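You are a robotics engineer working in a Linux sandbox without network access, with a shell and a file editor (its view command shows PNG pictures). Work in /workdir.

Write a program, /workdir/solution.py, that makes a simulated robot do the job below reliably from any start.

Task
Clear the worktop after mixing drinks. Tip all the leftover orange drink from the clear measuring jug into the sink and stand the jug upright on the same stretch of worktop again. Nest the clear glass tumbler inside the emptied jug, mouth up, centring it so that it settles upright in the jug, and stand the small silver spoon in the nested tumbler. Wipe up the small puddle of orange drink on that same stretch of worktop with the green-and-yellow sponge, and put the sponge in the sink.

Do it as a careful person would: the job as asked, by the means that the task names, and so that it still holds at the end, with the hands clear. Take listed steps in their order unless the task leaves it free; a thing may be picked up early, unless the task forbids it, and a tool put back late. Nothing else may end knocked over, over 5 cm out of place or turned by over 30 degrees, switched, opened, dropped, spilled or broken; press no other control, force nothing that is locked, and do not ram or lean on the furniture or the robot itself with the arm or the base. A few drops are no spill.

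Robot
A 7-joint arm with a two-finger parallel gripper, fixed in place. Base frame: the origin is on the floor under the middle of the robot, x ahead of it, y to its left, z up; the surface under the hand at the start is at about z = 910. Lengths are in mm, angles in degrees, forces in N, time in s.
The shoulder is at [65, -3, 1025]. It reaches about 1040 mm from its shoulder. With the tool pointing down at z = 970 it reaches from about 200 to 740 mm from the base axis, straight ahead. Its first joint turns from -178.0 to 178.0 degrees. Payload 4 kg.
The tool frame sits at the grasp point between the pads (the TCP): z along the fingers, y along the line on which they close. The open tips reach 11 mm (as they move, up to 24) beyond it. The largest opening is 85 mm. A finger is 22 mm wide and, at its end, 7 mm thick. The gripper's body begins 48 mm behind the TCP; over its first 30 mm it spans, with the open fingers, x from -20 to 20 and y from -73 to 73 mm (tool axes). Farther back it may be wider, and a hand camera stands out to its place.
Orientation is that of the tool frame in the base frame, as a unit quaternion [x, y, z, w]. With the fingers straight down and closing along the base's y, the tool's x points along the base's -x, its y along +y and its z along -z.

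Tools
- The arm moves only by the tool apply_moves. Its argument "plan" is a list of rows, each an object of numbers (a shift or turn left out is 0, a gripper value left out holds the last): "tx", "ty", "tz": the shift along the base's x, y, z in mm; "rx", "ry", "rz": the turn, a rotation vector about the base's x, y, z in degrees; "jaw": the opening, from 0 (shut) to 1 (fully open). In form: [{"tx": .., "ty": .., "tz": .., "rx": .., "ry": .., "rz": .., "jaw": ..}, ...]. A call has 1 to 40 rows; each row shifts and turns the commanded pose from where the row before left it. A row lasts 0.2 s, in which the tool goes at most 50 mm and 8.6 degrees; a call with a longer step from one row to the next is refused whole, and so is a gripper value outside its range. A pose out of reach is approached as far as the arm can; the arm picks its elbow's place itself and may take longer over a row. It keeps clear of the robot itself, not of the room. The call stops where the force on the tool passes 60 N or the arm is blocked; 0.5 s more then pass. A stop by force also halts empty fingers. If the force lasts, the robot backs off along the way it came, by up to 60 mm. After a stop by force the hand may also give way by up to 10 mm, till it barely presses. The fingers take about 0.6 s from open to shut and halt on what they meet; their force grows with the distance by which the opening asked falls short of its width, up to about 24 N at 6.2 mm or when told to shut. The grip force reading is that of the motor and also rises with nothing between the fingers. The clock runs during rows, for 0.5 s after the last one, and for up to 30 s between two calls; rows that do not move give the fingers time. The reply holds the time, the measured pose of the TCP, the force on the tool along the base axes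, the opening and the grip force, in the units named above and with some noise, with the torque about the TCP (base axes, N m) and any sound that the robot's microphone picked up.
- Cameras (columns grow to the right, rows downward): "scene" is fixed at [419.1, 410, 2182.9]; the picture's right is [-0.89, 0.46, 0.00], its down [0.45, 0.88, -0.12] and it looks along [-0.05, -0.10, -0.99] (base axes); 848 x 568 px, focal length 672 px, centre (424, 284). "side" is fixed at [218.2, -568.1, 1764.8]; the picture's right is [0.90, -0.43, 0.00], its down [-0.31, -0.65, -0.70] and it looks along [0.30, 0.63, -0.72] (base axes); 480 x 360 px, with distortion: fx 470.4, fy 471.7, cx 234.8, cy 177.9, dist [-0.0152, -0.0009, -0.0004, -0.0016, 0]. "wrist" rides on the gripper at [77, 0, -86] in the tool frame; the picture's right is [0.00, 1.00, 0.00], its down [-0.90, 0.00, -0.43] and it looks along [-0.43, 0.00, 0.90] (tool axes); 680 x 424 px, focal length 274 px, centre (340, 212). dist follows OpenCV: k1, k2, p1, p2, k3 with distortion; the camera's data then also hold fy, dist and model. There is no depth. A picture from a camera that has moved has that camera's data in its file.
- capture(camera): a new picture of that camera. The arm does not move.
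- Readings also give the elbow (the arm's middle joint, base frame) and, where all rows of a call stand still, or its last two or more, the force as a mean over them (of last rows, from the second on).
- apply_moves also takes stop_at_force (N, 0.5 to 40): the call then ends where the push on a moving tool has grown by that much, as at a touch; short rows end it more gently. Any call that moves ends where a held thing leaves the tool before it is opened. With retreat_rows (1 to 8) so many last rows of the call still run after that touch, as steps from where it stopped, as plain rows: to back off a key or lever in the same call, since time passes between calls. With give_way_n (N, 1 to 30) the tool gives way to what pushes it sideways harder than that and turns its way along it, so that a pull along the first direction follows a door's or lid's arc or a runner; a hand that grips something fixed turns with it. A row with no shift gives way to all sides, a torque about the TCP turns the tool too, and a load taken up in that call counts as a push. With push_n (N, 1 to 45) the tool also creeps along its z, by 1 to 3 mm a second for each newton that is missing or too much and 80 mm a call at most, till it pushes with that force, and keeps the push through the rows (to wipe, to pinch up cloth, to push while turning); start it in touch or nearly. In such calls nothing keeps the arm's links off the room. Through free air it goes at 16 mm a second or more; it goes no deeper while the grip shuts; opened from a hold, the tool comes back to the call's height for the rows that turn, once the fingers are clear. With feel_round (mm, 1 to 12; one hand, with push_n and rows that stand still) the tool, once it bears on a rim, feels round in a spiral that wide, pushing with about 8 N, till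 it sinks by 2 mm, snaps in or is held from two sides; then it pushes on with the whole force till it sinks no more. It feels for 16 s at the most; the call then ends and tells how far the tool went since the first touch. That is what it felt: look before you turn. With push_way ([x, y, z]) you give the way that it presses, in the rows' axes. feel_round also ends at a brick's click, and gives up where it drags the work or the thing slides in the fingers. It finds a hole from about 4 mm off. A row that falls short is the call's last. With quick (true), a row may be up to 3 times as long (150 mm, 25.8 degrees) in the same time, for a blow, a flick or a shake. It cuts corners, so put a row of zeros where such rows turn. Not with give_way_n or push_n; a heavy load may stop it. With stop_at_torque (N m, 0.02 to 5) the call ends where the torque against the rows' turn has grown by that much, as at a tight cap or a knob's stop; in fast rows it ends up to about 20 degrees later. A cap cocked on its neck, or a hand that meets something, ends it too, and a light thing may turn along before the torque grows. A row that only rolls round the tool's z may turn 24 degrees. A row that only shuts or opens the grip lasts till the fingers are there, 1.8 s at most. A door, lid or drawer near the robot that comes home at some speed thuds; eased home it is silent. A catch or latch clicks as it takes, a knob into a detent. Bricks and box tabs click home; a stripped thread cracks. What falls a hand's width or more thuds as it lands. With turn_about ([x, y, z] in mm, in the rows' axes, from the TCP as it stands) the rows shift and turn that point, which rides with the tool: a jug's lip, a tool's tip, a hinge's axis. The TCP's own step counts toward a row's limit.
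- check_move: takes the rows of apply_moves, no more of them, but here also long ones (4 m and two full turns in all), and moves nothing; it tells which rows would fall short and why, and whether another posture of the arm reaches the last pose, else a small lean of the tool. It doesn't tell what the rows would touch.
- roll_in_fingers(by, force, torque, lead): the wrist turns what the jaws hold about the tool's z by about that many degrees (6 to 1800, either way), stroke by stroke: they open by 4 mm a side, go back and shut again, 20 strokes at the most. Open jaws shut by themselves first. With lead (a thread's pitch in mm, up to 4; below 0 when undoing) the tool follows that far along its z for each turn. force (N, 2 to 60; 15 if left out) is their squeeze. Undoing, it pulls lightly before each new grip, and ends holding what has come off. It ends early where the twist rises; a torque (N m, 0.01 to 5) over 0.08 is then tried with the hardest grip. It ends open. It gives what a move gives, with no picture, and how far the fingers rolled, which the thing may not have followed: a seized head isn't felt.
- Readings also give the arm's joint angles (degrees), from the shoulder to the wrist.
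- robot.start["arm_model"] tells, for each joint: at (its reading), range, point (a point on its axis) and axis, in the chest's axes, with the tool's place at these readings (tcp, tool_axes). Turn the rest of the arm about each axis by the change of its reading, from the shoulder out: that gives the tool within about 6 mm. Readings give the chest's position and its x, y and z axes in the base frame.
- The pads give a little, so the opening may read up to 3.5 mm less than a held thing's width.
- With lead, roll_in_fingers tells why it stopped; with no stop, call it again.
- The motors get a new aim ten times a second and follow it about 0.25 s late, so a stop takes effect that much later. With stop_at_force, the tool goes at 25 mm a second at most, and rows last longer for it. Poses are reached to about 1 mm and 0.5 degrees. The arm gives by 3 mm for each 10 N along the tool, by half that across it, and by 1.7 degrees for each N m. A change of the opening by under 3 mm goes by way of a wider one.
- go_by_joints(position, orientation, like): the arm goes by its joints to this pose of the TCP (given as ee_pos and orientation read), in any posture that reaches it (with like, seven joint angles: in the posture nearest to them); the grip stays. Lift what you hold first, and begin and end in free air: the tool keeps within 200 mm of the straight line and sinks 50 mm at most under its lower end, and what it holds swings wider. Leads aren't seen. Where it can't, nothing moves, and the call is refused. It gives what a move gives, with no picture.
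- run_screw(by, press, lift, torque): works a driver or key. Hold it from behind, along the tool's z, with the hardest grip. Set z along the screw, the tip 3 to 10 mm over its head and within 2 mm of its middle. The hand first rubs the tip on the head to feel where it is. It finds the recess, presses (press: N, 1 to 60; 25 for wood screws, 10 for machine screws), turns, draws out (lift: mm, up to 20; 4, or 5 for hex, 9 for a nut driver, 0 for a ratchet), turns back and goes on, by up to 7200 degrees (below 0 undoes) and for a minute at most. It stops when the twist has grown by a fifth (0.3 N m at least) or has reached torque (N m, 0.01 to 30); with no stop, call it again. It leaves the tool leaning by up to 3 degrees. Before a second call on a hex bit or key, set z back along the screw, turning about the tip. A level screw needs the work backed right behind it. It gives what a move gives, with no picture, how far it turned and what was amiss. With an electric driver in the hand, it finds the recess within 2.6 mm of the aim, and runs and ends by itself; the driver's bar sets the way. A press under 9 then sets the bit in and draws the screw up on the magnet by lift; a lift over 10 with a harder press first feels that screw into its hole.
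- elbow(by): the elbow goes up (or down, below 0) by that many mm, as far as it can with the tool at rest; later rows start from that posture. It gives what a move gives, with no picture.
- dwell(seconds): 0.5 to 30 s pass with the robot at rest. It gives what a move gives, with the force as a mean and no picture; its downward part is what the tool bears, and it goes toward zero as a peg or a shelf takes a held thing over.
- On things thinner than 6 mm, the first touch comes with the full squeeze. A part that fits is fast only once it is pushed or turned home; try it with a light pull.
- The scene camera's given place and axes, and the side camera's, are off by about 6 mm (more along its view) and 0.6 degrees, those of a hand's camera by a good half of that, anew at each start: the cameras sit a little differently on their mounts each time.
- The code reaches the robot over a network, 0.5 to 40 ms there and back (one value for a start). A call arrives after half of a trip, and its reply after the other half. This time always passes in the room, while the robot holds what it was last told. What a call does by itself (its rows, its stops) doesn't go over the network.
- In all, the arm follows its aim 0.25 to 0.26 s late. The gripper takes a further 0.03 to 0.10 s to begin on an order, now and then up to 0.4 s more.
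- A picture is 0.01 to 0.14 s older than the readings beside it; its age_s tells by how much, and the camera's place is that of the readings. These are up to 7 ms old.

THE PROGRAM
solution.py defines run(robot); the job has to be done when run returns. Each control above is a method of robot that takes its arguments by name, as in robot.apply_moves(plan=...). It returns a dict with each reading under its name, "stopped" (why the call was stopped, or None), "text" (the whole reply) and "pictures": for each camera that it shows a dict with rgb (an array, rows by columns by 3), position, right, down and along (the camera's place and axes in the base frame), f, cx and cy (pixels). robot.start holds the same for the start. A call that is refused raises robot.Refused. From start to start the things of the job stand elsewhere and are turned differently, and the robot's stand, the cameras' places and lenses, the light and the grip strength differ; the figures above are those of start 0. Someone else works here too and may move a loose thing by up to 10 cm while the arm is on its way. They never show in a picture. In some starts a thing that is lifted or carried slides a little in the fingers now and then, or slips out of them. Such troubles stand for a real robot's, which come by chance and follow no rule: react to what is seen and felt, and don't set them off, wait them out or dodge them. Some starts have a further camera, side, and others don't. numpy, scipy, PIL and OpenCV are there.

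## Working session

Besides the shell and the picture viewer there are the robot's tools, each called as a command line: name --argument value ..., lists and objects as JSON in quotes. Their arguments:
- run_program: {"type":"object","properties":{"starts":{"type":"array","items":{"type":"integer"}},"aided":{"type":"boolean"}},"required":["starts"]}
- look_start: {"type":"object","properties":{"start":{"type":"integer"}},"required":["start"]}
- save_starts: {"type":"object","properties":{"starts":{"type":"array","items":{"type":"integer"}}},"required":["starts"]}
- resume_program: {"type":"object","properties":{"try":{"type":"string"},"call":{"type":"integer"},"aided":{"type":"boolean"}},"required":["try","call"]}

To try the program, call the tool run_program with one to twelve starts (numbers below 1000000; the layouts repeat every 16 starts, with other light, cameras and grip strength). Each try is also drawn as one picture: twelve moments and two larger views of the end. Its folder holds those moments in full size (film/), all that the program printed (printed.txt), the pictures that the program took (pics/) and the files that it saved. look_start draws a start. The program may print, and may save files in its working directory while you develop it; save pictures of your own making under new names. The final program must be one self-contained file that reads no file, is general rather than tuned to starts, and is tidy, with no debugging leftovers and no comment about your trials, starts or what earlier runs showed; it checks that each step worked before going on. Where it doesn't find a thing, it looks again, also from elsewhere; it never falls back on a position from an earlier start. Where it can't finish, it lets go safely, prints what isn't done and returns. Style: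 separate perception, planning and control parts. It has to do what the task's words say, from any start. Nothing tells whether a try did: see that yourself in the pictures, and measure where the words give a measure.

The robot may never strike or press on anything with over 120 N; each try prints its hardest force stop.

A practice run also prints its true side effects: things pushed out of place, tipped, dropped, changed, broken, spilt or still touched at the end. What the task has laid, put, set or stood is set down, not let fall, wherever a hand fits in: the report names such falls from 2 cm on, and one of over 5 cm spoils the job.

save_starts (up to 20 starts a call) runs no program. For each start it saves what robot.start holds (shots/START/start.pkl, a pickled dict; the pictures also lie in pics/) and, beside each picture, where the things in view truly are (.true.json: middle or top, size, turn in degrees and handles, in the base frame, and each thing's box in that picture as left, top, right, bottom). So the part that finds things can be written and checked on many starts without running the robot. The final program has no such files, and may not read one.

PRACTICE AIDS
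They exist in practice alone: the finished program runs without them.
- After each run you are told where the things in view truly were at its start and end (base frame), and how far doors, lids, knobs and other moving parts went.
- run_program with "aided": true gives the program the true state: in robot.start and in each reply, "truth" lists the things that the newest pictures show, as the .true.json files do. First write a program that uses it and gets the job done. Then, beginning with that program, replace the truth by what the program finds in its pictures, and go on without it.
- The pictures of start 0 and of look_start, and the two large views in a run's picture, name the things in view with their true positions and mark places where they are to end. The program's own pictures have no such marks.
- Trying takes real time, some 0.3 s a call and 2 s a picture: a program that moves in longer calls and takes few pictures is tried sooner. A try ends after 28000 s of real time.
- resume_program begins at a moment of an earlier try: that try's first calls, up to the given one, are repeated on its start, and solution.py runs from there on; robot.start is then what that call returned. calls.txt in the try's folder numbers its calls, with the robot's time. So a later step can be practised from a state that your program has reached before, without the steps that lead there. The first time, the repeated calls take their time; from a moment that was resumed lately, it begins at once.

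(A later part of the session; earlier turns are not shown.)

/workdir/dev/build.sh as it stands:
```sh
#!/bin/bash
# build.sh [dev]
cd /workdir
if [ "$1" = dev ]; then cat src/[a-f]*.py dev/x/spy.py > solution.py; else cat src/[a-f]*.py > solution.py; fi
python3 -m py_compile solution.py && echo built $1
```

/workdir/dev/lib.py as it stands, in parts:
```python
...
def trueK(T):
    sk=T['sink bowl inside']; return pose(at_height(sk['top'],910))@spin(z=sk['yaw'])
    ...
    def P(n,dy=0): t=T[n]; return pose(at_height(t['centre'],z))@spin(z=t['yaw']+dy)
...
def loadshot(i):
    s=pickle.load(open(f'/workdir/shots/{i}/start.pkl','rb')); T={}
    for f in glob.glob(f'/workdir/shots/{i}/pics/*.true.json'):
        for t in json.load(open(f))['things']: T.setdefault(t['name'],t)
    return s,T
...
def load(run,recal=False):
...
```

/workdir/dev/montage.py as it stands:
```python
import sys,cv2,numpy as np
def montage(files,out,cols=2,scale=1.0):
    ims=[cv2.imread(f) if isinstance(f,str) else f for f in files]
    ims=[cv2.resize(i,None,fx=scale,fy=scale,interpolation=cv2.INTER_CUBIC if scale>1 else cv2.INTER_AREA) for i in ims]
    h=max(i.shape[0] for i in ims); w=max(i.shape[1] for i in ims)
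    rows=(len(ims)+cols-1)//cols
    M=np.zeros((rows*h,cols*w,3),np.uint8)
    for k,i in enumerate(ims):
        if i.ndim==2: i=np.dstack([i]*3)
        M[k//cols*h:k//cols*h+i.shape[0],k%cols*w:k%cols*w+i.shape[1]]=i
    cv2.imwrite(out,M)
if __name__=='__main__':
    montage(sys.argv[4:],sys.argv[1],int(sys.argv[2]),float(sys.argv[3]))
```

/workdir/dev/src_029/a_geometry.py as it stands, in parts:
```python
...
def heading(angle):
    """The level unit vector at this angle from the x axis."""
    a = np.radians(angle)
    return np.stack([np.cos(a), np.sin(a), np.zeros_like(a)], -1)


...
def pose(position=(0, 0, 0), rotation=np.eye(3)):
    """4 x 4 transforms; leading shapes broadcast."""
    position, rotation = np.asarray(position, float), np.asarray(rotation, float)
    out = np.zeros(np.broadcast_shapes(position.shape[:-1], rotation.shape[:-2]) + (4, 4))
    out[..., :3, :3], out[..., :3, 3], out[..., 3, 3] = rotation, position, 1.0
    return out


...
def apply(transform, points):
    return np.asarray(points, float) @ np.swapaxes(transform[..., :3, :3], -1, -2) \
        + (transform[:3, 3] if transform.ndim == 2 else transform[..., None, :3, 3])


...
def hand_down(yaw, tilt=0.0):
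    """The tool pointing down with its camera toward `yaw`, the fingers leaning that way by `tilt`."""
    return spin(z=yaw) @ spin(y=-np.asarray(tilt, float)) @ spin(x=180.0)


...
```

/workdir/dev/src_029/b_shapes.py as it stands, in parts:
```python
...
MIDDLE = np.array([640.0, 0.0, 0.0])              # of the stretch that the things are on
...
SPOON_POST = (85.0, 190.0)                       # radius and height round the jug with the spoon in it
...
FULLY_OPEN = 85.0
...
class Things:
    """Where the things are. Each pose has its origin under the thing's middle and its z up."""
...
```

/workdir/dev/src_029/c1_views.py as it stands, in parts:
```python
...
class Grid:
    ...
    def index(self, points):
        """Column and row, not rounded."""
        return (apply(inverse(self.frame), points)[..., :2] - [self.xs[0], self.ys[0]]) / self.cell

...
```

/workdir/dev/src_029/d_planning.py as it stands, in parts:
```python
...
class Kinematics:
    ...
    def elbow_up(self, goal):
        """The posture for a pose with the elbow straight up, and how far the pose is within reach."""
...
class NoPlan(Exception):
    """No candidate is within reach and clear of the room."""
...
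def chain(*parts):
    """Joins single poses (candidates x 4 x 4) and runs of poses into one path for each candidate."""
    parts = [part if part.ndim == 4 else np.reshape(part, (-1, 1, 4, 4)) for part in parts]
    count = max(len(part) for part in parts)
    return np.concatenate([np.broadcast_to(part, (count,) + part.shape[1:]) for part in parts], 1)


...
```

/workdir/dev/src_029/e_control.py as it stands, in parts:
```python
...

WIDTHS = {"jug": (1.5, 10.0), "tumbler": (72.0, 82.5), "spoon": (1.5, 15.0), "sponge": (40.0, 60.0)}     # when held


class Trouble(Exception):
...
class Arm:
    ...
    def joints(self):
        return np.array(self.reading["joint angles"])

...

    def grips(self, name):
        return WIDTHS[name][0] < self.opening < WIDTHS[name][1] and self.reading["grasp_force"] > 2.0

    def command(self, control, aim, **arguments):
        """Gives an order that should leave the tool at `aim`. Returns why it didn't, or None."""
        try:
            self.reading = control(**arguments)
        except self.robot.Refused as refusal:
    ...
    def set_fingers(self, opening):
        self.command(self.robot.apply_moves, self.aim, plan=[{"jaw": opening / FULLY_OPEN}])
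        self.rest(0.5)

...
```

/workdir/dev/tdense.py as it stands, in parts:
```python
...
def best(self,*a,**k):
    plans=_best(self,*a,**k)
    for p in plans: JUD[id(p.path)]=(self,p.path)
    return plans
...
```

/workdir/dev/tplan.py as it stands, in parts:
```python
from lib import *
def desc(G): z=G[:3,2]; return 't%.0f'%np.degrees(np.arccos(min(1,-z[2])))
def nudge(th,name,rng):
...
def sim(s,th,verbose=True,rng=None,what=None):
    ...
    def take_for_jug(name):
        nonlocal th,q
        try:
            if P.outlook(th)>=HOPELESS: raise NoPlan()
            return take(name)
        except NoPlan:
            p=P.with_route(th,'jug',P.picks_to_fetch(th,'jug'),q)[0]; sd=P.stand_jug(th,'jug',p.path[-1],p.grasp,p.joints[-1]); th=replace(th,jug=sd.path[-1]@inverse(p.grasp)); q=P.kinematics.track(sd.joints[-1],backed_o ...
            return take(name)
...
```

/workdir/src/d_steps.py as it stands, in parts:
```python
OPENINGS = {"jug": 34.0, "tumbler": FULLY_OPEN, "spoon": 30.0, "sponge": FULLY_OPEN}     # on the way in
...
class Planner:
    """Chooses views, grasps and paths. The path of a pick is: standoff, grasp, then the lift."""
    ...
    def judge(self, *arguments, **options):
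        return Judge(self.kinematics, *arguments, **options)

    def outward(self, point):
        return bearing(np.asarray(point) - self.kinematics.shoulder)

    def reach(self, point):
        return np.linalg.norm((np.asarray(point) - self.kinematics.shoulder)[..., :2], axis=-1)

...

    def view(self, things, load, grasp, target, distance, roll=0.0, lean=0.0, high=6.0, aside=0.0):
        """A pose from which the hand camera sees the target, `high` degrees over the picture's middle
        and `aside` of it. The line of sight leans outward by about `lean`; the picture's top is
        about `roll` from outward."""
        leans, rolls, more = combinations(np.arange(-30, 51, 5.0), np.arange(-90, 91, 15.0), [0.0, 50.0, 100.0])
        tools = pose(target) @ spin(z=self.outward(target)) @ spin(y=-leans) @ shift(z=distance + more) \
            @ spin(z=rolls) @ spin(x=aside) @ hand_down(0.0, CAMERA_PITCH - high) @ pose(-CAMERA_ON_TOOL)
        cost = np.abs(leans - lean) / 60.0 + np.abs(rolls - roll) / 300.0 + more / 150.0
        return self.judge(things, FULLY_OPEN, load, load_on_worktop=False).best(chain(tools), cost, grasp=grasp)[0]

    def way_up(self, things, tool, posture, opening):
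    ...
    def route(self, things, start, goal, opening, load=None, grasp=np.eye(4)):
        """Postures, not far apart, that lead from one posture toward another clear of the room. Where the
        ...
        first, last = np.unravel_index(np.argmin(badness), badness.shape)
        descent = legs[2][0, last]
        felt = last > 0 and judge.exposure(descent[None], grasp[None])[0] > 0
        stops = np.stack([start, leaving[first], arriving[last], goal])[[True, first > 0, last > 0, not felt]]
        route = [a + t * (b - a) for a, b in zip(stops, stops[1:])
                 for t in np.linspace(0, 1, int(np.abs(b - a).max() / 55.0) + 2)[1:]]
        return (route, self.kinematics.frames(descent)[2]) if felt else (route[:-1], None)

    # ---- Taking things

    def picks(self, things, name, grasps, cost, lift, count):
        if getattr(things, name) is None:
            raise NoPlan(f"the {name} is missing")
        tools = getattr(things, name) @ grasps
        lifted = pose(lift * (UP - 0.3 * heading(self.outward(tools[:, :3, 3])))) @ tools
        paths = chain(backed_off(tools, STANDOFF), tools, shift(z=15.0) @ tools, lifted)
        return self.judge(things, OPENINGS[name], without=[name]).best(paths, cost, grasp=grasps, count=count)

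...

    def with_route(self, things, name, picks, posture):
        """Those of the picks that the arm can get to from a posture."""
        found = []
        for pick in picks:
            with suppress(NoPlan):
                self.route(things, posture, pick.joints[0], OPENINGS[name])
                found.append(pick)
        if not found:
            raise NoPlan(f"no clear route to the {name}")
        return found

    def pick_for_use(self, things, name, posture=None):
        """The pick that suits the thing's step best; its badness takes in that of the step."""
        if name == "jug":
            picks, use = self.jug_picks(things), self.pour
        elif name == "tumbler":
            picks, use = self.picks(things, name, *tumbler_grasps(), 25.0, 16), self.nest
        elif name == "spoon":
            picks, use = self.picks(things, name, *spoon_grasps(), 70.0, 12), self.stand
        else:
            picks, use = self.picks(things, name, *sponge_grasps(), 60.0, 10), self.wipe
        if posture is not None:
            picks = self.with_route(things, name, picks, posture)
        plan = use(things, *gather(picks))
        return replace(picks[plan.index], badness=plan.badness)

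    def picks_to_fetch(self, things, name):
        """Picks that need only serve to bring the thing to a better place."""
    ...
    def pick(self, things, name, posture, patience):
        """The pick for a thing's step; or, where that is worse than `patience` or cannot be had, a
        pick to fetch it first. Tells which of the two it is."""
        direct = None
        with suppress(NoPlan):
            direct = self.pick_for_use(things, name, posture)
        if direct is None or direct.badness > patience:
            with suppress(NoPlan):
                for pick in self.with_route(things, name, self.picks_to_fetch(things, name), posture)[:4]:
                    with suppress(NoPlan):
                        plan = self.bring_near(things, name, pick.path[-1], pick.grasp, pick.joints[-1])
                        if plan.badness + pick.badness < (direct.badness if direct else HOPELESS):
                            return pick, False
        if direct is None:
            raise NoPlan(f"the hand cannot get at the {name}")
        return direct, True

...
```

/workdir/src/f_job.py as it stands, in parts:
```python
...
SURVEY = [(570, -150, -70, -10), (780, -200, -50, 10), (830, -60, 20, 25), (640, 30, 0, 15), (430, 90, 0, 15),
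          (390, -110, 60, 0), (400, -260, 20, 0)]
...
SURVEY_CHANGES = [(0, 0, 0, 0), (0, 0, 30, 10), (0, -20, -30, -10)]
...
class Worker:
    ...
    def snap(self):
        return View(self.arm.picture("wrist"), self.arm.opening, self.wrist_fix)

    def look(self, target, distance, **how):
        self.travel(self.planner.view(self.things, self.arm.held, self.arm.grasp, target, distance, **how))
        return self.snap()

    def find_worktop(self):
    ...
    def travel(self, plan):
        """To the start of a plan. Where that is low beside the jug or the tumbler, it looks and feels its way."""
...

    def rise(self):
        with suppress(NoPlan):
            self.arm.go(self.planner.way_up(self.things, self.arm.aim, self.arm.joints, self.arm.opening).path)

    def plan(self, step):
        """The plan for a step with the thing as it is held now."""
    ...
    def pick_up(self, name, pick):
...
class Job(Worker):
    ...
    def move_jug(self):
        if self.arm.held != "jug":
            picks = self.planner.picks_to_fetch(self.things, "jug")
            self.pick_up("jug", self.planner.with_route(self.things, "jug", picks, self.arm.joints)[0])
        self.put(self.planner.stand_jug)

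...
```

```bash
cd /workdir; grep -n -E "^!!!|# find [a-z]+ n7|calibrate|spoon_scores" runs/033_start236/dev.txt | cut -c1-150 | sed -n '6,14p;38,75p'; echo; echo "low force with a thing held:"; cat > dev/u4.py <<'E'
from lib import *
for f in sorted(glob.glob('/workdir/runs/0*/log.pkl')):
    if int(f.split('/')[-2][:3])<12: continue
    try: L=pickle.load(open(f,'rb'))
    except Exception: continue
    R=[(i,k,r) for i,(n,k,r) in enumerate(L) if 'grip_width' in r]
    for (_,_,a),(i,k,r),(_,_,b) in zip(R,R[1:],R[2:]):
        if k.get('held') and r['grasp_force']<0.5*a['grasp_force']: print(f.split('/')[-2],i,k['held'],k['tag'][-25:],[(x['grip_width'],x['grasp_force']) for x in(a,r,b)])
E
cd dev; timeout 500 python3 u4.py | cut -c1-150
```

```text
125:!!! Trouble: the spoon slipped out of the fingers
159:   # calibrate_wrist (array([ 1.2,  4.6, -3. ]), array([-0.2, -0.2,  0.3])) t3.8
165:!!! Trouble: the tumbler is not to be seen in the jug
199:   # calibrate_wrist (array([ 1.8,  4.4, -3.2]), array([-0.2, -0.3,  0.3])) t5.1
200:   # find jug n7 score 25.5 at [ 375.8 -336.5] err [-0.3  0.6  0.5] yaw 2 t6.8
201:   # find tumbler n7 score 24.7 at [ 376.9 -335.2] err [-1.1 -0.2 -4. ] yaw 73 t1.5
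202:   # find spoon n7 score 14.4 at [ 680.9 -652.2] err [ 329.9 -481.2 -253. ] yaw 23 t9.5
203:   # find sponge n7 score 20.5 at [597.2 -50.3] err [ 1.2 -0.3 -1.5] yaw -2 t3.0
204:   # find tumbler n7 score 33.2 at [ 378.1 -335. ] err [ 0.1 -0.   0. ] yaw 73 t0.1
373:   # spoon_scores 4.3,3.3 t3.1
375:!!! Trouble: the spoon is not to be seen
397:   # calibrate_wrist (array([ 1.7,  4.2, -3.2]), array([-0.2, -0.3,  0.2])) t5.6
398:   # find jug n7 score 28.4 at [ 376.  -336.4] err [-0.2  0.7  0.5] yaw 1 t8.0
399:   # find tumbler n7 score 26.4 at [ 377.1 -334.9] err [-0.9  0.1 -4. ] yaw 73 t1.4
400:   # find spoon n7 score 36.9 at [ 443.9 -231. ] err [-1.1  0.   0. ] yaw -1 t10.2
401:   # find sponge n7 score 24.8 at [597.5 -50.4] err [ 1.5 -0.4 -1.5] yaw -2 t3.5
402:   # find tumbler n7 score 36.5 at [ 378.3 -334.8] err [0.3 0.2 0. ] yaw 73 t0.2
508:   # spoon_scores 10.1,6.4 t1.8
566:!!! undone [] clock 978.2 real 2437

low force with a thing held:
033_start236 87 spoon e_for_jug/take/pick_up/go [(11.2, 43.2), (11.2, 0.4), (11.2, 42.8)]
```

```bash
cd /workdir; sed -n '159,165p;366,375p' runs/033_start236/dev.txt | cut -c1-150; cat src/c1_views.py | sed -n 1,229p
```

```text
   # calibrate_wrist (array([ 1.2,  4.6, -3. ]), array([-0.2, -0.2,  0.3])) t3.8
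   # find jug n6 score 17.9 at [ 375.9 -336.2] err [12.7 25.2  0.5] yaw -29 t6.1
   # find tumbler n6 score 16.9 at [ 377.6 -334. ] err [-0.4  1.  -4. ] yaw 73 t1.5
   # find spoon n6 score 15.3 at [ 730.3 -292. ] err [ 292.3 -170.  -260. ] yaw 6 t9.9
   # find sponge n6 score 25.3 at [596.5 -50.4] err [ 0.5 -0.4 -1.5] yaw -2 t2.8
   # find_bystanders (28, np.float64(186.0)) t1.9
!!! Trouble: the tumbler is not to be seen in the jug
219 survey scene
   # calibrate_wrist (array([ 1.5,  4.1, -2.9]), array([-0.2, -0.3,  0.2])) t4.3
   # find jug n6 score 21.0 at [ 376.4 -336.3] err [13.2 25.1  0.5] yaw -29 t7.7
   # find tumbler n6 score 18.2 at [ 377.9 -334.6] err [-0.1  0.4 -4. ] yaw 73 t1.5
   # find spoon n6 score 19.8 at [ 444.8 -230.1] err [-0.2  0.9  0. ] yaw -1 t8.2
   # find sponge n6 score 25.9 at [596.6 -51.4] err [ 0.6 -1.4 -1.5] yaw -2 t2.2
   # find tumbler n6 score 23.0 at [ 378.7 -335.2] err [ 0.7 -0.2  0. ] yaw 73 t0.1
   # spoon_scores 4.3,3.3 t3.1
   # find_bystanders (28, np.float64(206.0)) t1.1
!!! Trouble: the spoon is not to be seen


# =============================================================================================
# Perception
# =============================================================================================

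def blur(image, sigma):
    return cv2.GaussianBlur(image, (0, 0), sigma)


def blur_where(image, where, sigma):
    """A blur that takes in only the pixels `where`."""
    weight = where.astype(np.float32)
    if image.ndim == 3:
        return blur(image * weight[..., None], sigma) / (blur(weight, sigma)[..., None] + 1e-4)
    return blur(image * weight, sigma) / (blur(weight, sigma) + 1e-4)


def shrink(mask, pixels):
    disc = cv2.getStructuringElement(cv2.MORPH_ELLIPSE, (2 * pixels + 1,) * 2)
    return cv2.erode(mask.astype(np.uint8), disc, borderValue=0) > 0


def sample(image, pixels, outside=np.nan):
    """The image at pixels of any leading shape."""
    flat = np.asarray(pixels, np.float32).reshape(-1, pixels.shape[-2], 2)
    parts = [cv2.remap(image, flat[first:first + 30000], None, cv2.INTER_LINEAR, borderValue=(outside,) * 4)
             for first in range(0, len(flat), 30000)]
    return np.concatenate(parts).reshape(pixels.shape[:-1] + image.shape[2:])


def climb(score, start, steps, about=np.eye(4), reach=2, rounds=3, shrinking=2.5):
    """The pose near `start` that scores best, and its score. `steps` are the first strides along
    and about the pose's own axes; those that are 0 stay as they are."""
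    options = [np.arange(-reach, reach + 1) * step if step else [0.0] for step in steps]
    strides = np.array(list(itertools.product(*options)))
    for _ in range(rounds):
        poses = start @ pose(strides[:, :3], turn(strides[:, 3:]))
        scores = score(poses @ about)
        start, strides = poses[np.argmax(scores)], strides / shrinking
    return start @ about, float(scores.max())


@dataclass
class Grid:
    """A level raster: columns run along a frame's x, rows along its y."""
    frame: np.ndarray
    xs: np.ndarray
    ys: np.ndarray

    @classmethod
    def over(cls, frame, x_range, y_range, cell):
        return cls(frame, np.arange(*x_range, cell), np.arange(*y_range, cell))

    @classmethod
    def around(cls, centre, half, cell):
        return cls.over(pose(at_height(centre, 0)), (-half, half + cell / 2), (-half, half + cell / 2), cell)

    @property
    def cell(self):
        return self.xs[1] - self.xs[0]

    def place(self, column, row, z):
        column, row = np.broadcast_arrays(column, row)
        points = apply(self.frame, np.stack([self.xs[0] + column * self.cell, self.ys[0] + row * self.cell,
                                             0.0 * row], -1))
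        points[..., 2] = z
        return points

    def index(self, points):
        """Column and row, not rounded."""
        return (apply(inverse(self.frame), points)[..., :2] - [self.xs[0], self.ys[0]]) / self.cell

    def points(self, z):
        return self.place(np.arange(len(self.xs)), np.arange(len(self.ys))[:, None], z)


class View:
    """One picture and its camera. `fix` corrects the camera's given place, in its own frame.
    The hand camera's views are told the gripper's opening, and leave the fingers out."""

    def __init__(self, picture, opening=None, fix=np.eye(4)):
        self.rgb = np.asarray(picture["rgb"], np.float32)
        self.given = pose(picture["position"], np.stack([picture[k] for k in ("right", "down", "along")], 1))
        self.focal, self.centre = picture["f"], np.array([picture["cx"], picture["cy"]]) - 0.5
        self.opening = opening
        self.correct(fix)

    def correct(self, fix, margin=9):
        self.fix, self.camera = fix, self.given @ fix
        self.clear = np.ones(self.rgb.shape[:2], np.uint8)
        if self.opening is not None:
            tip, half = fingertip(min(self.opening, FULLY_OPEN)), self.opening / 2
            parts = [(11, [(half, tip), (half + 8, tip), (half, tip - 40), (half + 9, tip - 40)]),
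                     (19, [(half, tip - 42), (half + 10, tip - 42), (half - 4, tip - 55), (8, -72), (40, -72)]),
                     (12, [(half, tip - 40), (half + 31, tip - 45), (70, -72), (30, -72)]),
                     (21, [(0, -50), (20, -50), (0, -72), (20, -72)])]
            for (width, outline), side in itertools.product(parts, (-1, 1)):
                self.hide(apply(self.tool, [(x, side * y, z) for y, z in outline for x in (-width, width)]), margin)

    def hide(self, corners, margin):
        """Leaves out the part of the picture that a convex body covers."""
        hull = cv2.convexHull(self.project(corners).astype(np.int32))
        cv2.fillConvexPoly(self.clear, hull, 0)
        cv2.polylines(self.clear, [hull], True, 0, 2 * margin)

    def without(self, corners, margin=2):
        view = copy(self)
        view.clear = self.clear.copy()
        if (apply(inverse(self.camera), corners)[:, 2] > 5.0).all():
            view.hide(corners, margin)
        return view

    @property
    def place(self):
        return self.camera[:3, 3]

    @property
    def tool(self):
        """The tool's pose, in a view of the hand camera."""
        return self.given @ inverse(pose(CAMERA_ON_TOOL) @ spin(y=-CAMERA_PITCH) @ spin(z=90.0))

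    def project(self, points):
        local = apply(inverse(self.camera), points)
        depth = local[..., 2:]
        return np.where(depth > 5.0, self.centre + self.focal * local[..., :2] / np.maximum(depth, 5.0), -1e3)

    def lift(self, pixels, z, fix=None):
        """Where the rays through these pixels meet the level z."""
        camera = self.camera if fix is None else self.given @ fix
        flat = (np.asarray(pixels, float) - self.centre) / self.focal
        rays = flat @ camera[:3, :2].T + camera[:3, 2]
        return camera[:3, 3] + rays * (z - camera[2, 3]) / rays[..., 2:]

    def flatten(self, grid, z, steepest=62.0):
        """The picture as it would lie on the level z, and where it can be trusted."""
        points = grid.points(z)
        pixels = self.project(points).astype(np.float32)
        pixels_per_cell = grid.cell * self.focal / max(self.place[2] - z, 80.0)
        image = blur(self.rgb, 0.35 * pixels_per_cell) if pixels_per_cell > 1.5 else self.rgb
        flat = cv2.remap(image, pixels, None, cv2.INTER_LINEAR, borderMode=cv2.BORDER_REPLICATE)
        seen = cv2.remap(self.clear, pixels, None, cv2.INTER_NEAREST) > 0
        return flat, seen & (unit(self.place - points)[..., 2] > np.cos(np.radians(steepest)))


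def log_grey(rgb):
    return np.log(rgb.mean(-1) + 12.0)


def grain(flat, seen, fine=0.7, coarse=6.0):
    """The stone's speckle, free of shading and exposure."""
    grey = log_grey(flat)
    return np.where(seen, blur_where(grey, seen, fine) - blur_where(grey, seen, coarse), 0).astype(np.float32)


def summit(scores):
    """Column, row and value of the highest score, to a fraction of a cell."""
    row, column = np.unravel_index(np.argmax(scores), scores.shape)

    def refine(line, k):
        if not 0 < k < len(line) - 1:
            return float(k)
        return k + 0.5 * (line[k - 1] - line[k + 1]) / min(line[k - 1] - 2 * line[k] + line[k + 1], -1e-9)

    return refine(scores[row], column), refine(scores[:, column], row), float(scores[row, column])


def match_speckle(a, b, grid, z, reach, size=18):
    """Pixels of two views that show the same patches of the worktop, at most `reach` mm apart."""
    layers = []
    for view in (a, b):
        flat, seen = view.flatten(grid, z, steepest=55.0)
        layers += [grain(flat, seen), seen]
    grain_a, seen_a, grain_b, seen_b = layers
    slack = int(np.ceil(reach / grid.cell))
    edge, pairs = size + slack, []
    for row in range(edge, len(grid.ys) - edge, 2 * size):
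        for column in range(edge, len(grid.xs) - edge, 2 * size):
            inner = np.s_[row - size:row + size + 1, column - size:column + size + 1]
            outer = np.s_[row - edge:row + edge + 1, column - edge:column + edge + 1]
            if seen_a[inner].all() and seen_b[outer].mean() > 0.9 and grain_a[inner].std() > 0.07:
                x, y, likeness = summit(cv2.matchTemplate(grain_b[outer], grain_a[inner], cv2.TM_CCOEFF_NORMED))
                if likeness > 0.55 and max(abs(x - slack), abs(y - slack)) < slack - 0.5:
                    pairs.append((column, row, column + x - slack, row + y - slack))
    pairs = np.reshape(pairs, (-1, 4))
    return a.project(grid.place(*pairs.T[:2], z)), b.project(grid.place(*pairs.T[2:], z))


def small_move(x):
    return pose(x[:3], turn(x[3:6]))


def calibrate_wrist(views, kitchen):
    """The error of the hand camera's mount: that which makes the stone's speckle lie in the same
    place in all the views. The views are put right by it."""
    grid, z = Grid.over(kitchen, (SINK_PLATE[1], FAR_END), (FRONT_EDGE, BACK_WALL), 1.4), kitchen[2, 3]
    x = np.zeros(6)
    for reach in (26.0, 4.0):
        matches = [(a, b, *match_speckle(a, b, grid, z, reach)) for a, b in itertools.combinations(views, 2)]

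        def misfit(x):
            fix = small_move(x)
            gaps = [(a.lift(pa, z, fix) - b.lift(pb, z, fix))[:, :2].ravel() for a, b, pa, pb in matches]
            return np.concatenate(gaps + [0.3 * x / [4, 4, 4, 0.5, 0.5, 0.5]])

        for scale in (3.0, 0.4):
            x = optimize.least_squares(misfit, x, loss="cauchy", f_scale=scale).x
        for view in views:
            view.correct(small_move(x))
    return small_move(x)


def calibrate_scene(scene, views, kitchen):
    """The error of the fixed camera's place, from the calibrated hand camera's views."""
    grid, z = Grid.over(kitchen, (SINK_PLATE[1], FAR_END), (FRONT_EDGE, BACK_WALL), 2.2), kitchen[2, 3]
    x = np.zeros(6)
    for reach in (45.0, 7.0):
        matches = [(view, *match_speckle(view, scene, grid, z, reach, size=14)) for view in views]
        places = np.concatenate([view.lift(pixels, z) for view, pixels, _ in matches])
        pixels = np.concatenate([pixels for _, _, pixels in matches])

        def misfit(x):
            gaps = (scene.lift(pixels, z, small_move(x)) - places)[:, :2].ravel()
            return np.concatenate([gaps, 0.5 * x / [6, 6, 12, 0.6, 0.6, 0.6]])

        for scale in (10.0, 0.8):
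            x = optimize.least_squares(misfit, x, loss="cauchy", f_scale=scale).x
        scene.correct(small_move(x))
    return scene.fix
```

```bash
cd /workdir/dev; cat > u5.py <<'E'
from lib import *
if sys.argv[1:]:
    for _f in sorted(glob.glob('/workdir/dev/src_029/[a-f]*.py')): exec(compile(open(_f).read(),_f,'exec'))
for i in range(16):
    s,T=loadshot(i); K=trueK(T); P=Planner(s); th=Things(K,bystanders=[(*apply(K,MIDDLE)[:2],480.0,SPOON_POST[1])]); out=[]
    for change in SURVEY_CHANGES:
        q=np.array(s['joint angles']); o=''
        if change is not SURVEY_CHANGES[0]:
            tool=pose(apply(K,[600,-160,230.]))@hand_down(P.outward(apply(K,[600,-160,230.]))); tool[:3,3]-=max(0,P.reach(tool[:3,3])-480)*heading(P.outward(tool[:3,3])); q=P.kinematics.elbow_up(tool)[0]
        for x,y,roll,lean in np.add(SURVEY,change):
            try: v=P.view(th,None,np.eye(4),apply(K,[x,y,0.]),400.,roll=roll,lean=lean)
            except NoPlan: o+='V'; continue
            try: r,e=P.route(th,q,v.joints[0],85.); q=v.joints[0]; o+='%d'%len(r) if e is None or e is False or not np.any(e) else 'f'
            except NoPlan: o+='R'
        out.append(o)
    print(i,out,end='; ')
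print()
E
python3 u5.py & python3 u5.py old > /tmp/o.txt; wait; cat /tmp/o.txt; sed -n '126,158p' ../runs/033_start236/dev.txt | grep -v MOVED | cut -c1-130
```

```text
0 ['3010010', '1020002', '0000011']; 1 ['3010010', '1020000', '0000011']; 2 ['3010010', '1030002', '0000011']; 3 ['101001R', '103000R', '0000011']; 4 ['1010010', '1020001', '0000011']; 5 ['1010010', '102000R', '1000011']; 6 ['3010010', '1020000', '1010011']; 7 ['1010010', '1020000', '0000011']; 8 ['3010010', '0020000', '0000011']; 9 ['2010010', '1020002', '0000011']; 10 ['3010010', '1020001', '1000011']; 11 ['1010010', '1020001', '0000011']; 12 ['1010010', '102000R', '0010011']; 13 ['3010010', '1020002', '0000011']; 14 ['3010010', '1020000', '1010011']; 15 ['3010010', '102000R', '1000011']; 
0 ['3010010', '1020001', '0000011']; 1 ['3010010', '1020000', '0000011']; 2 ['3010010', '1020001', '0000011']; 3 ['101001R', '103000R', '0000011']; 4 ['1010010', '102000R', '0000011']; 5 ['1010010', '101000R', '1000011']; 6 ['3010010', '1020000', '1010011']; 7 ['1010010', '1020000', '0000011']; 8 ['3010010', '0010000', '0000011']; 9 ['2010010', '1020001', '0000011']; 10 ['3010010', '1020001', '1000011']; 11 ['1010010', '102000R', '0000011']; 12 ['1010010', '102000R', '0010011']; 13 ['3010010', '1020001', '0000011']; 14 ['3010010', '1020000', '1010011']; 15 ['3010010', '101000R', '1000011']; 
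88 clear_hand/rise/go 237.6 [443.0, -392.1, 1139.2] F [-0.8, 0.7, -0.2] w 11.2 42.8 q [-51, 40, -2, 31, -8, 112, 114] 
89 survey/look/travel/swing 240.5 [451.0, -360.0, 1171.0] F [-0.2, 0.5, -0.4] w 11.2 42.5 q [-45, 35, -1, 35, -2, 111, 73] 
90 survey/look/travel/swing 243.3 [451.8, -329.9, 1203.7] F [0.1, 1.0, -0.3] w 11.2 42.4 q [-37, 29, 2, 39, 3, 109, 31] 
91 survey/look/travel/swing 246.1 [447.5, -300.9, 1238.1] F [-0.4, 0.0, 0.0] w 11.2 42.6 q [-30, 23, 2, 43, 10, 107, -11] 
92 survey/look/travel/swing 248.9 [438.0, -276.3, 1274.0] F [-0.4, -0.1, -0.6] w 11.2 42.4 q [-24, 17, 2, 46, 16, 106, -53] 
93 survey/look/travel/swing 250.5 [437.6, -275.7, 1203.0] F [0.0, 0.2, 0.0] w 11.2 42.9 q [-24, 14, 2, 65, 16, 91, -57] 
94 survey/look/snap wrist
95 survey/look/travel/swing 253.7 [326.7, -405.1, 1171.2] F [-0.6, 0.0, -0.6] w 11.2 43.5 q [-39, -3, 11, 99, 14, 47, -29] 
96 survey/look/snap wrist
97 survey/look/travel/swing 257.6 [363.0, -424.9, 1179.0] F [0.0, -0.7, -2.0] w 11.2 42.9 q [-43, 3, 17, 90, -10, 51, 25] 
98 survey/look/travel/swing 260.9 [398.0, -465.0, 1217.9] F [-0.2, -0.2, 0.2] w 11.2 42.6 q [-64, 9, 4, 82, -32, 53, 76] 
99 survey/look/travel/swing 262.1 [398.3, -465.5, 1148.3] F [-0.1, -0.3, -0.3] w 10.9 42.6 q [-65, 10, 2, 93, -38, 44, 86] 
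100 survey/look/snap wrist
101 survey/look/travel/swing 264.7 [478.7, -317.7, 1159.6] F [-0.3, 0.3, -0.7] w 10.9 43.1 q [-50, 3, -3, 98, -27, 43, 59] 
102 survey/look/snap wrist
103 survey/look/travel/swing 266.7 [523.7, -156.6, 1159.4] F [-0.3, 0.1, 0.0] w 10.9 42.9 q [-41, -2, -10, 103, -29, 44, 62] 
104 survey/look/snap wrist
105 survey/look/travel/swing 270.4 [419.8, -165.5, 1198.4] F [0.0, 0.0, 0.7] w 10.9 42.3 q [-42, 8, -1, 73, -22, 96, 112] 
106 survey/look/snap wrist
107 survey scene
```

```bash
cd /workdir; python3 - <<'E'
import sys
sys.path.insert(0,'dev'); from sub import sub
sub('e_control.py','''    def grips(self, name):
        return WIDTHS[name][0] < self.opening < WIDTHS[name][1] and self.reading["grasp_force"] > 2.0
''','''    def grips(self, name):
        """Whether the fingers are on the thing. A grip that is slack but still that wide is read once more."""
        least, most = WIDTHS[name]
        if least < self.opening < most and self.reading["grasp_force"] < SLACK:
            self.reading = self.robot.dwell(seconds=1.0)
        return least < self.opening < most and self.reading["grasp_force"] >= SLACK
''')
sub('e_control.py','''"sponge": (40.0, 60.0)}     # when held
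''','''"sponge": (40.0, 60.0)}     # when held
SLACK = 2.0                         # a grip force under this holds nothing
''')
sub('d_steps.py','''    def view(self, things, load, grasp, target, distance, roll=0.0, lean=0.0, high=6.0, aside=0.0):
        """A pose from which the hand camera sees the target,''','''    def views(self, things, load, grasp, target, distance, roll=0.0, lean=0.0, high=6.0, aside=0.0):
        """Poses from which the hand camera sees the target,''')
sub('d_steps.py','''        return self.judge(things, FULLY_OPEN, load, load_on_worktop=False).best(chain(tools), cost, grasp=grasp)[0]
''','''        judge = self.judge(things, FULLY_OPEN, load, load_on_worktop=False)
        return judge.best(chain(tools), cost, grasp=grasp, count=12)
''')
s=open('src/d_steps.py').read()
a=s.index('    def with_route(self'); b=s.index('    def pick_for_use')
s=s[:a]+s[b:]
s=s.replace('''    # ---- Taking things
''','''    def with_route(self, things, plans, posture, *hand, count=None):
        """Those of the plans, up to a count, whose start the arm can get to from a posture."""
        found = []
        for plan in plans:
            if len(found) == count:
                break
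            with suppress(NoPlan):
                self.route(things, posture, plan.joints[0], *hand)
                found.append(plan)
        if not found:
            raise NoPlan("no clear route")
        return found

    # ---- Taking things
''')
open('src/d_steps.py','w').write(s)
sub('d_steps.py','picks = self.with_route(things, name, picks, posture)','picks = self.with_route(things, picks, posture, OPENINGS[name])')
sub('d_steps.py','for pick in self.with_route(things, name, self.picks_to_fetch(things, name), posture)[:4]:','for pick in self.with_route(things, self.picks_to_fetch(things, name), posture, OPENINGS[name], count=4):')
sub('f_job.py','''        self.travel(self.planner.view(self.things, self.arm.held, self.arm.grasp, target, distance, **how))
        return self.snap()
''','''        arm, planner = self.arm, self.planner
        views = planner.views(self.things, arm.held, arm.grasp, target, distance, **how)
        self.travel(*planner.with_route(self.things, views, arm.joints, arm.opening, arm.held, arm.grasp, count=1))
        return self.snap()
''')
sub('f_job.py','''            self.pick_up("jug", self.planner.with_route(self.things, "jug", picks, self.arm.joints)[0])
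''','''            self.pick_up("jug", *self.planner.with_route(self.things, picks, self.arm.joints, OPENINGS["jug"], count=1))
''')
sub('f_job.py','''self.arm.joints, self.arm.opening).path)
''','''self.arm.joints, self.arm.opening).path)
            self.arm.set_fingers(FULLY_OPEN)
''')
sub('f_job.py','''    def rise(self):
''','''    def rise(self):
        """Raises the empty hand, and takes its fingers out of the camera's way."""
''')
t=open('dev/tplan.py').read()
t=t.replace("P.with_route(th,'jug',P.picks_to_fetch(th,'jug'),q)","P.with_route(th,P.picks_to_fetch(th,'jug'),q,34.,count=1)")
t=t.replace("def desc(G)","Planner.view=lambda self,*a,**k:self.views(*a,**k)[0]\ndef desc(G)")
open('dev/tplan.py','w').write(t)
E
awk 'length>120{print FILENAME": "FNR}' src/*.py; cd dev; python3 - <<'E'
import re
s=open('u5.py').read()
s=s.replace("v=P.view(th,None,np.eye(4),apply(K,[x,y,0.]),400.,roll=roll,lean=lean)","v=P.with_route(th,P.views(th,None,np.eye(4),apply(K,[x,y,0.]),400.,roll=roll,lean=lean),q,85.,count=1)[0]")
open('u5.py','w').write(s)
E
python3 u5.py & cat > u6.py <<'E'
from lib import *
import collections
W=collections.defaultdict(list)
for f in sorted(glob.glob('/workdir/runs/0*/log.pkl')):
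    if int(f.split('/')[-2][:3])<12: continue
    L=pickle.load(open(f,'rb'))
    for n,k,r in L:
        if 'grip_width' in r and k.get('held') and r['grip_width']>0.25: W[k['held']].append((r['grip_width'],r['grasp_force']))
for k,v in W.items(): v=np.array(v); print(k,len(v),'width',np.percentile(v[:,0],[0,1,50,99,100]),'force',np.percentile(v[:,1],[0,1,50,100]))
E
python3 u6.py; wait
```

```text
src/d_steps.py: 212
jug 440 width [2.9 2.9 5.9 6.9 7. ] force [15.5 16.2 31.9 43.5]
tumbler 289 width [77.4 77.6 78.8 79.9 79.9] force [18.5 19.  31.1 44.3]
spoon 459 width [ 2.3  2.3 11.1 11.5 11.5] force [ 0.4 20.  32.1 44.1]
sponge 770 width [43.3 43.8 45.4 46.6 48.1] force [3.5 4.  5.2 7.3]
0 ['3010010', '1020002', '0000011']; 1 ['3010010', '1020000', '0000011']; 2 ['3010010', '1030002', '0000011']; 3 ['1010010', '1030004', '0000011']; 4 ['1010010', '1020001', '0000011']; 5 ['1010010', '1020000', '1000011']; 6 ['3010010', '1020000', '1010011']; 7 ['1010010', '1020000', '0000011']; 8 ['3010010', '0020000', '0000011']; 9 ['2010010', '1020002', '0000011']; 10 ['3010010', '1020001', '1000011']; 11 ['1010010', '1020001', '0000011']; 12 ['1010010', '1020002', '0010011']; 13 ['3010010', '1020002', '0000011']; 14 ['3010010', '1020000', '1010011']; 15 ['3010010', '1020000', '1000011']; 
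```

```bash
cd /workdir; python3 - <<'E'
import sys
sys.path.insert(0,'dev'); from sub import sub
sub('d_steps.py','''                for pick in self.with_route(things, self.picks_to_fetch(things, name), posture, OPENINGS[name], count=4):
''','''                picks = self.picks_to_fetch(things, name)
                for pick in self.with_route(things, picks, posture, OPENINGS[name], count=4):
''')
E
awk 'length>120{print FILENAME": "FNR}' src/*.py; dev/build.sh dev
```

```text
built dev
```

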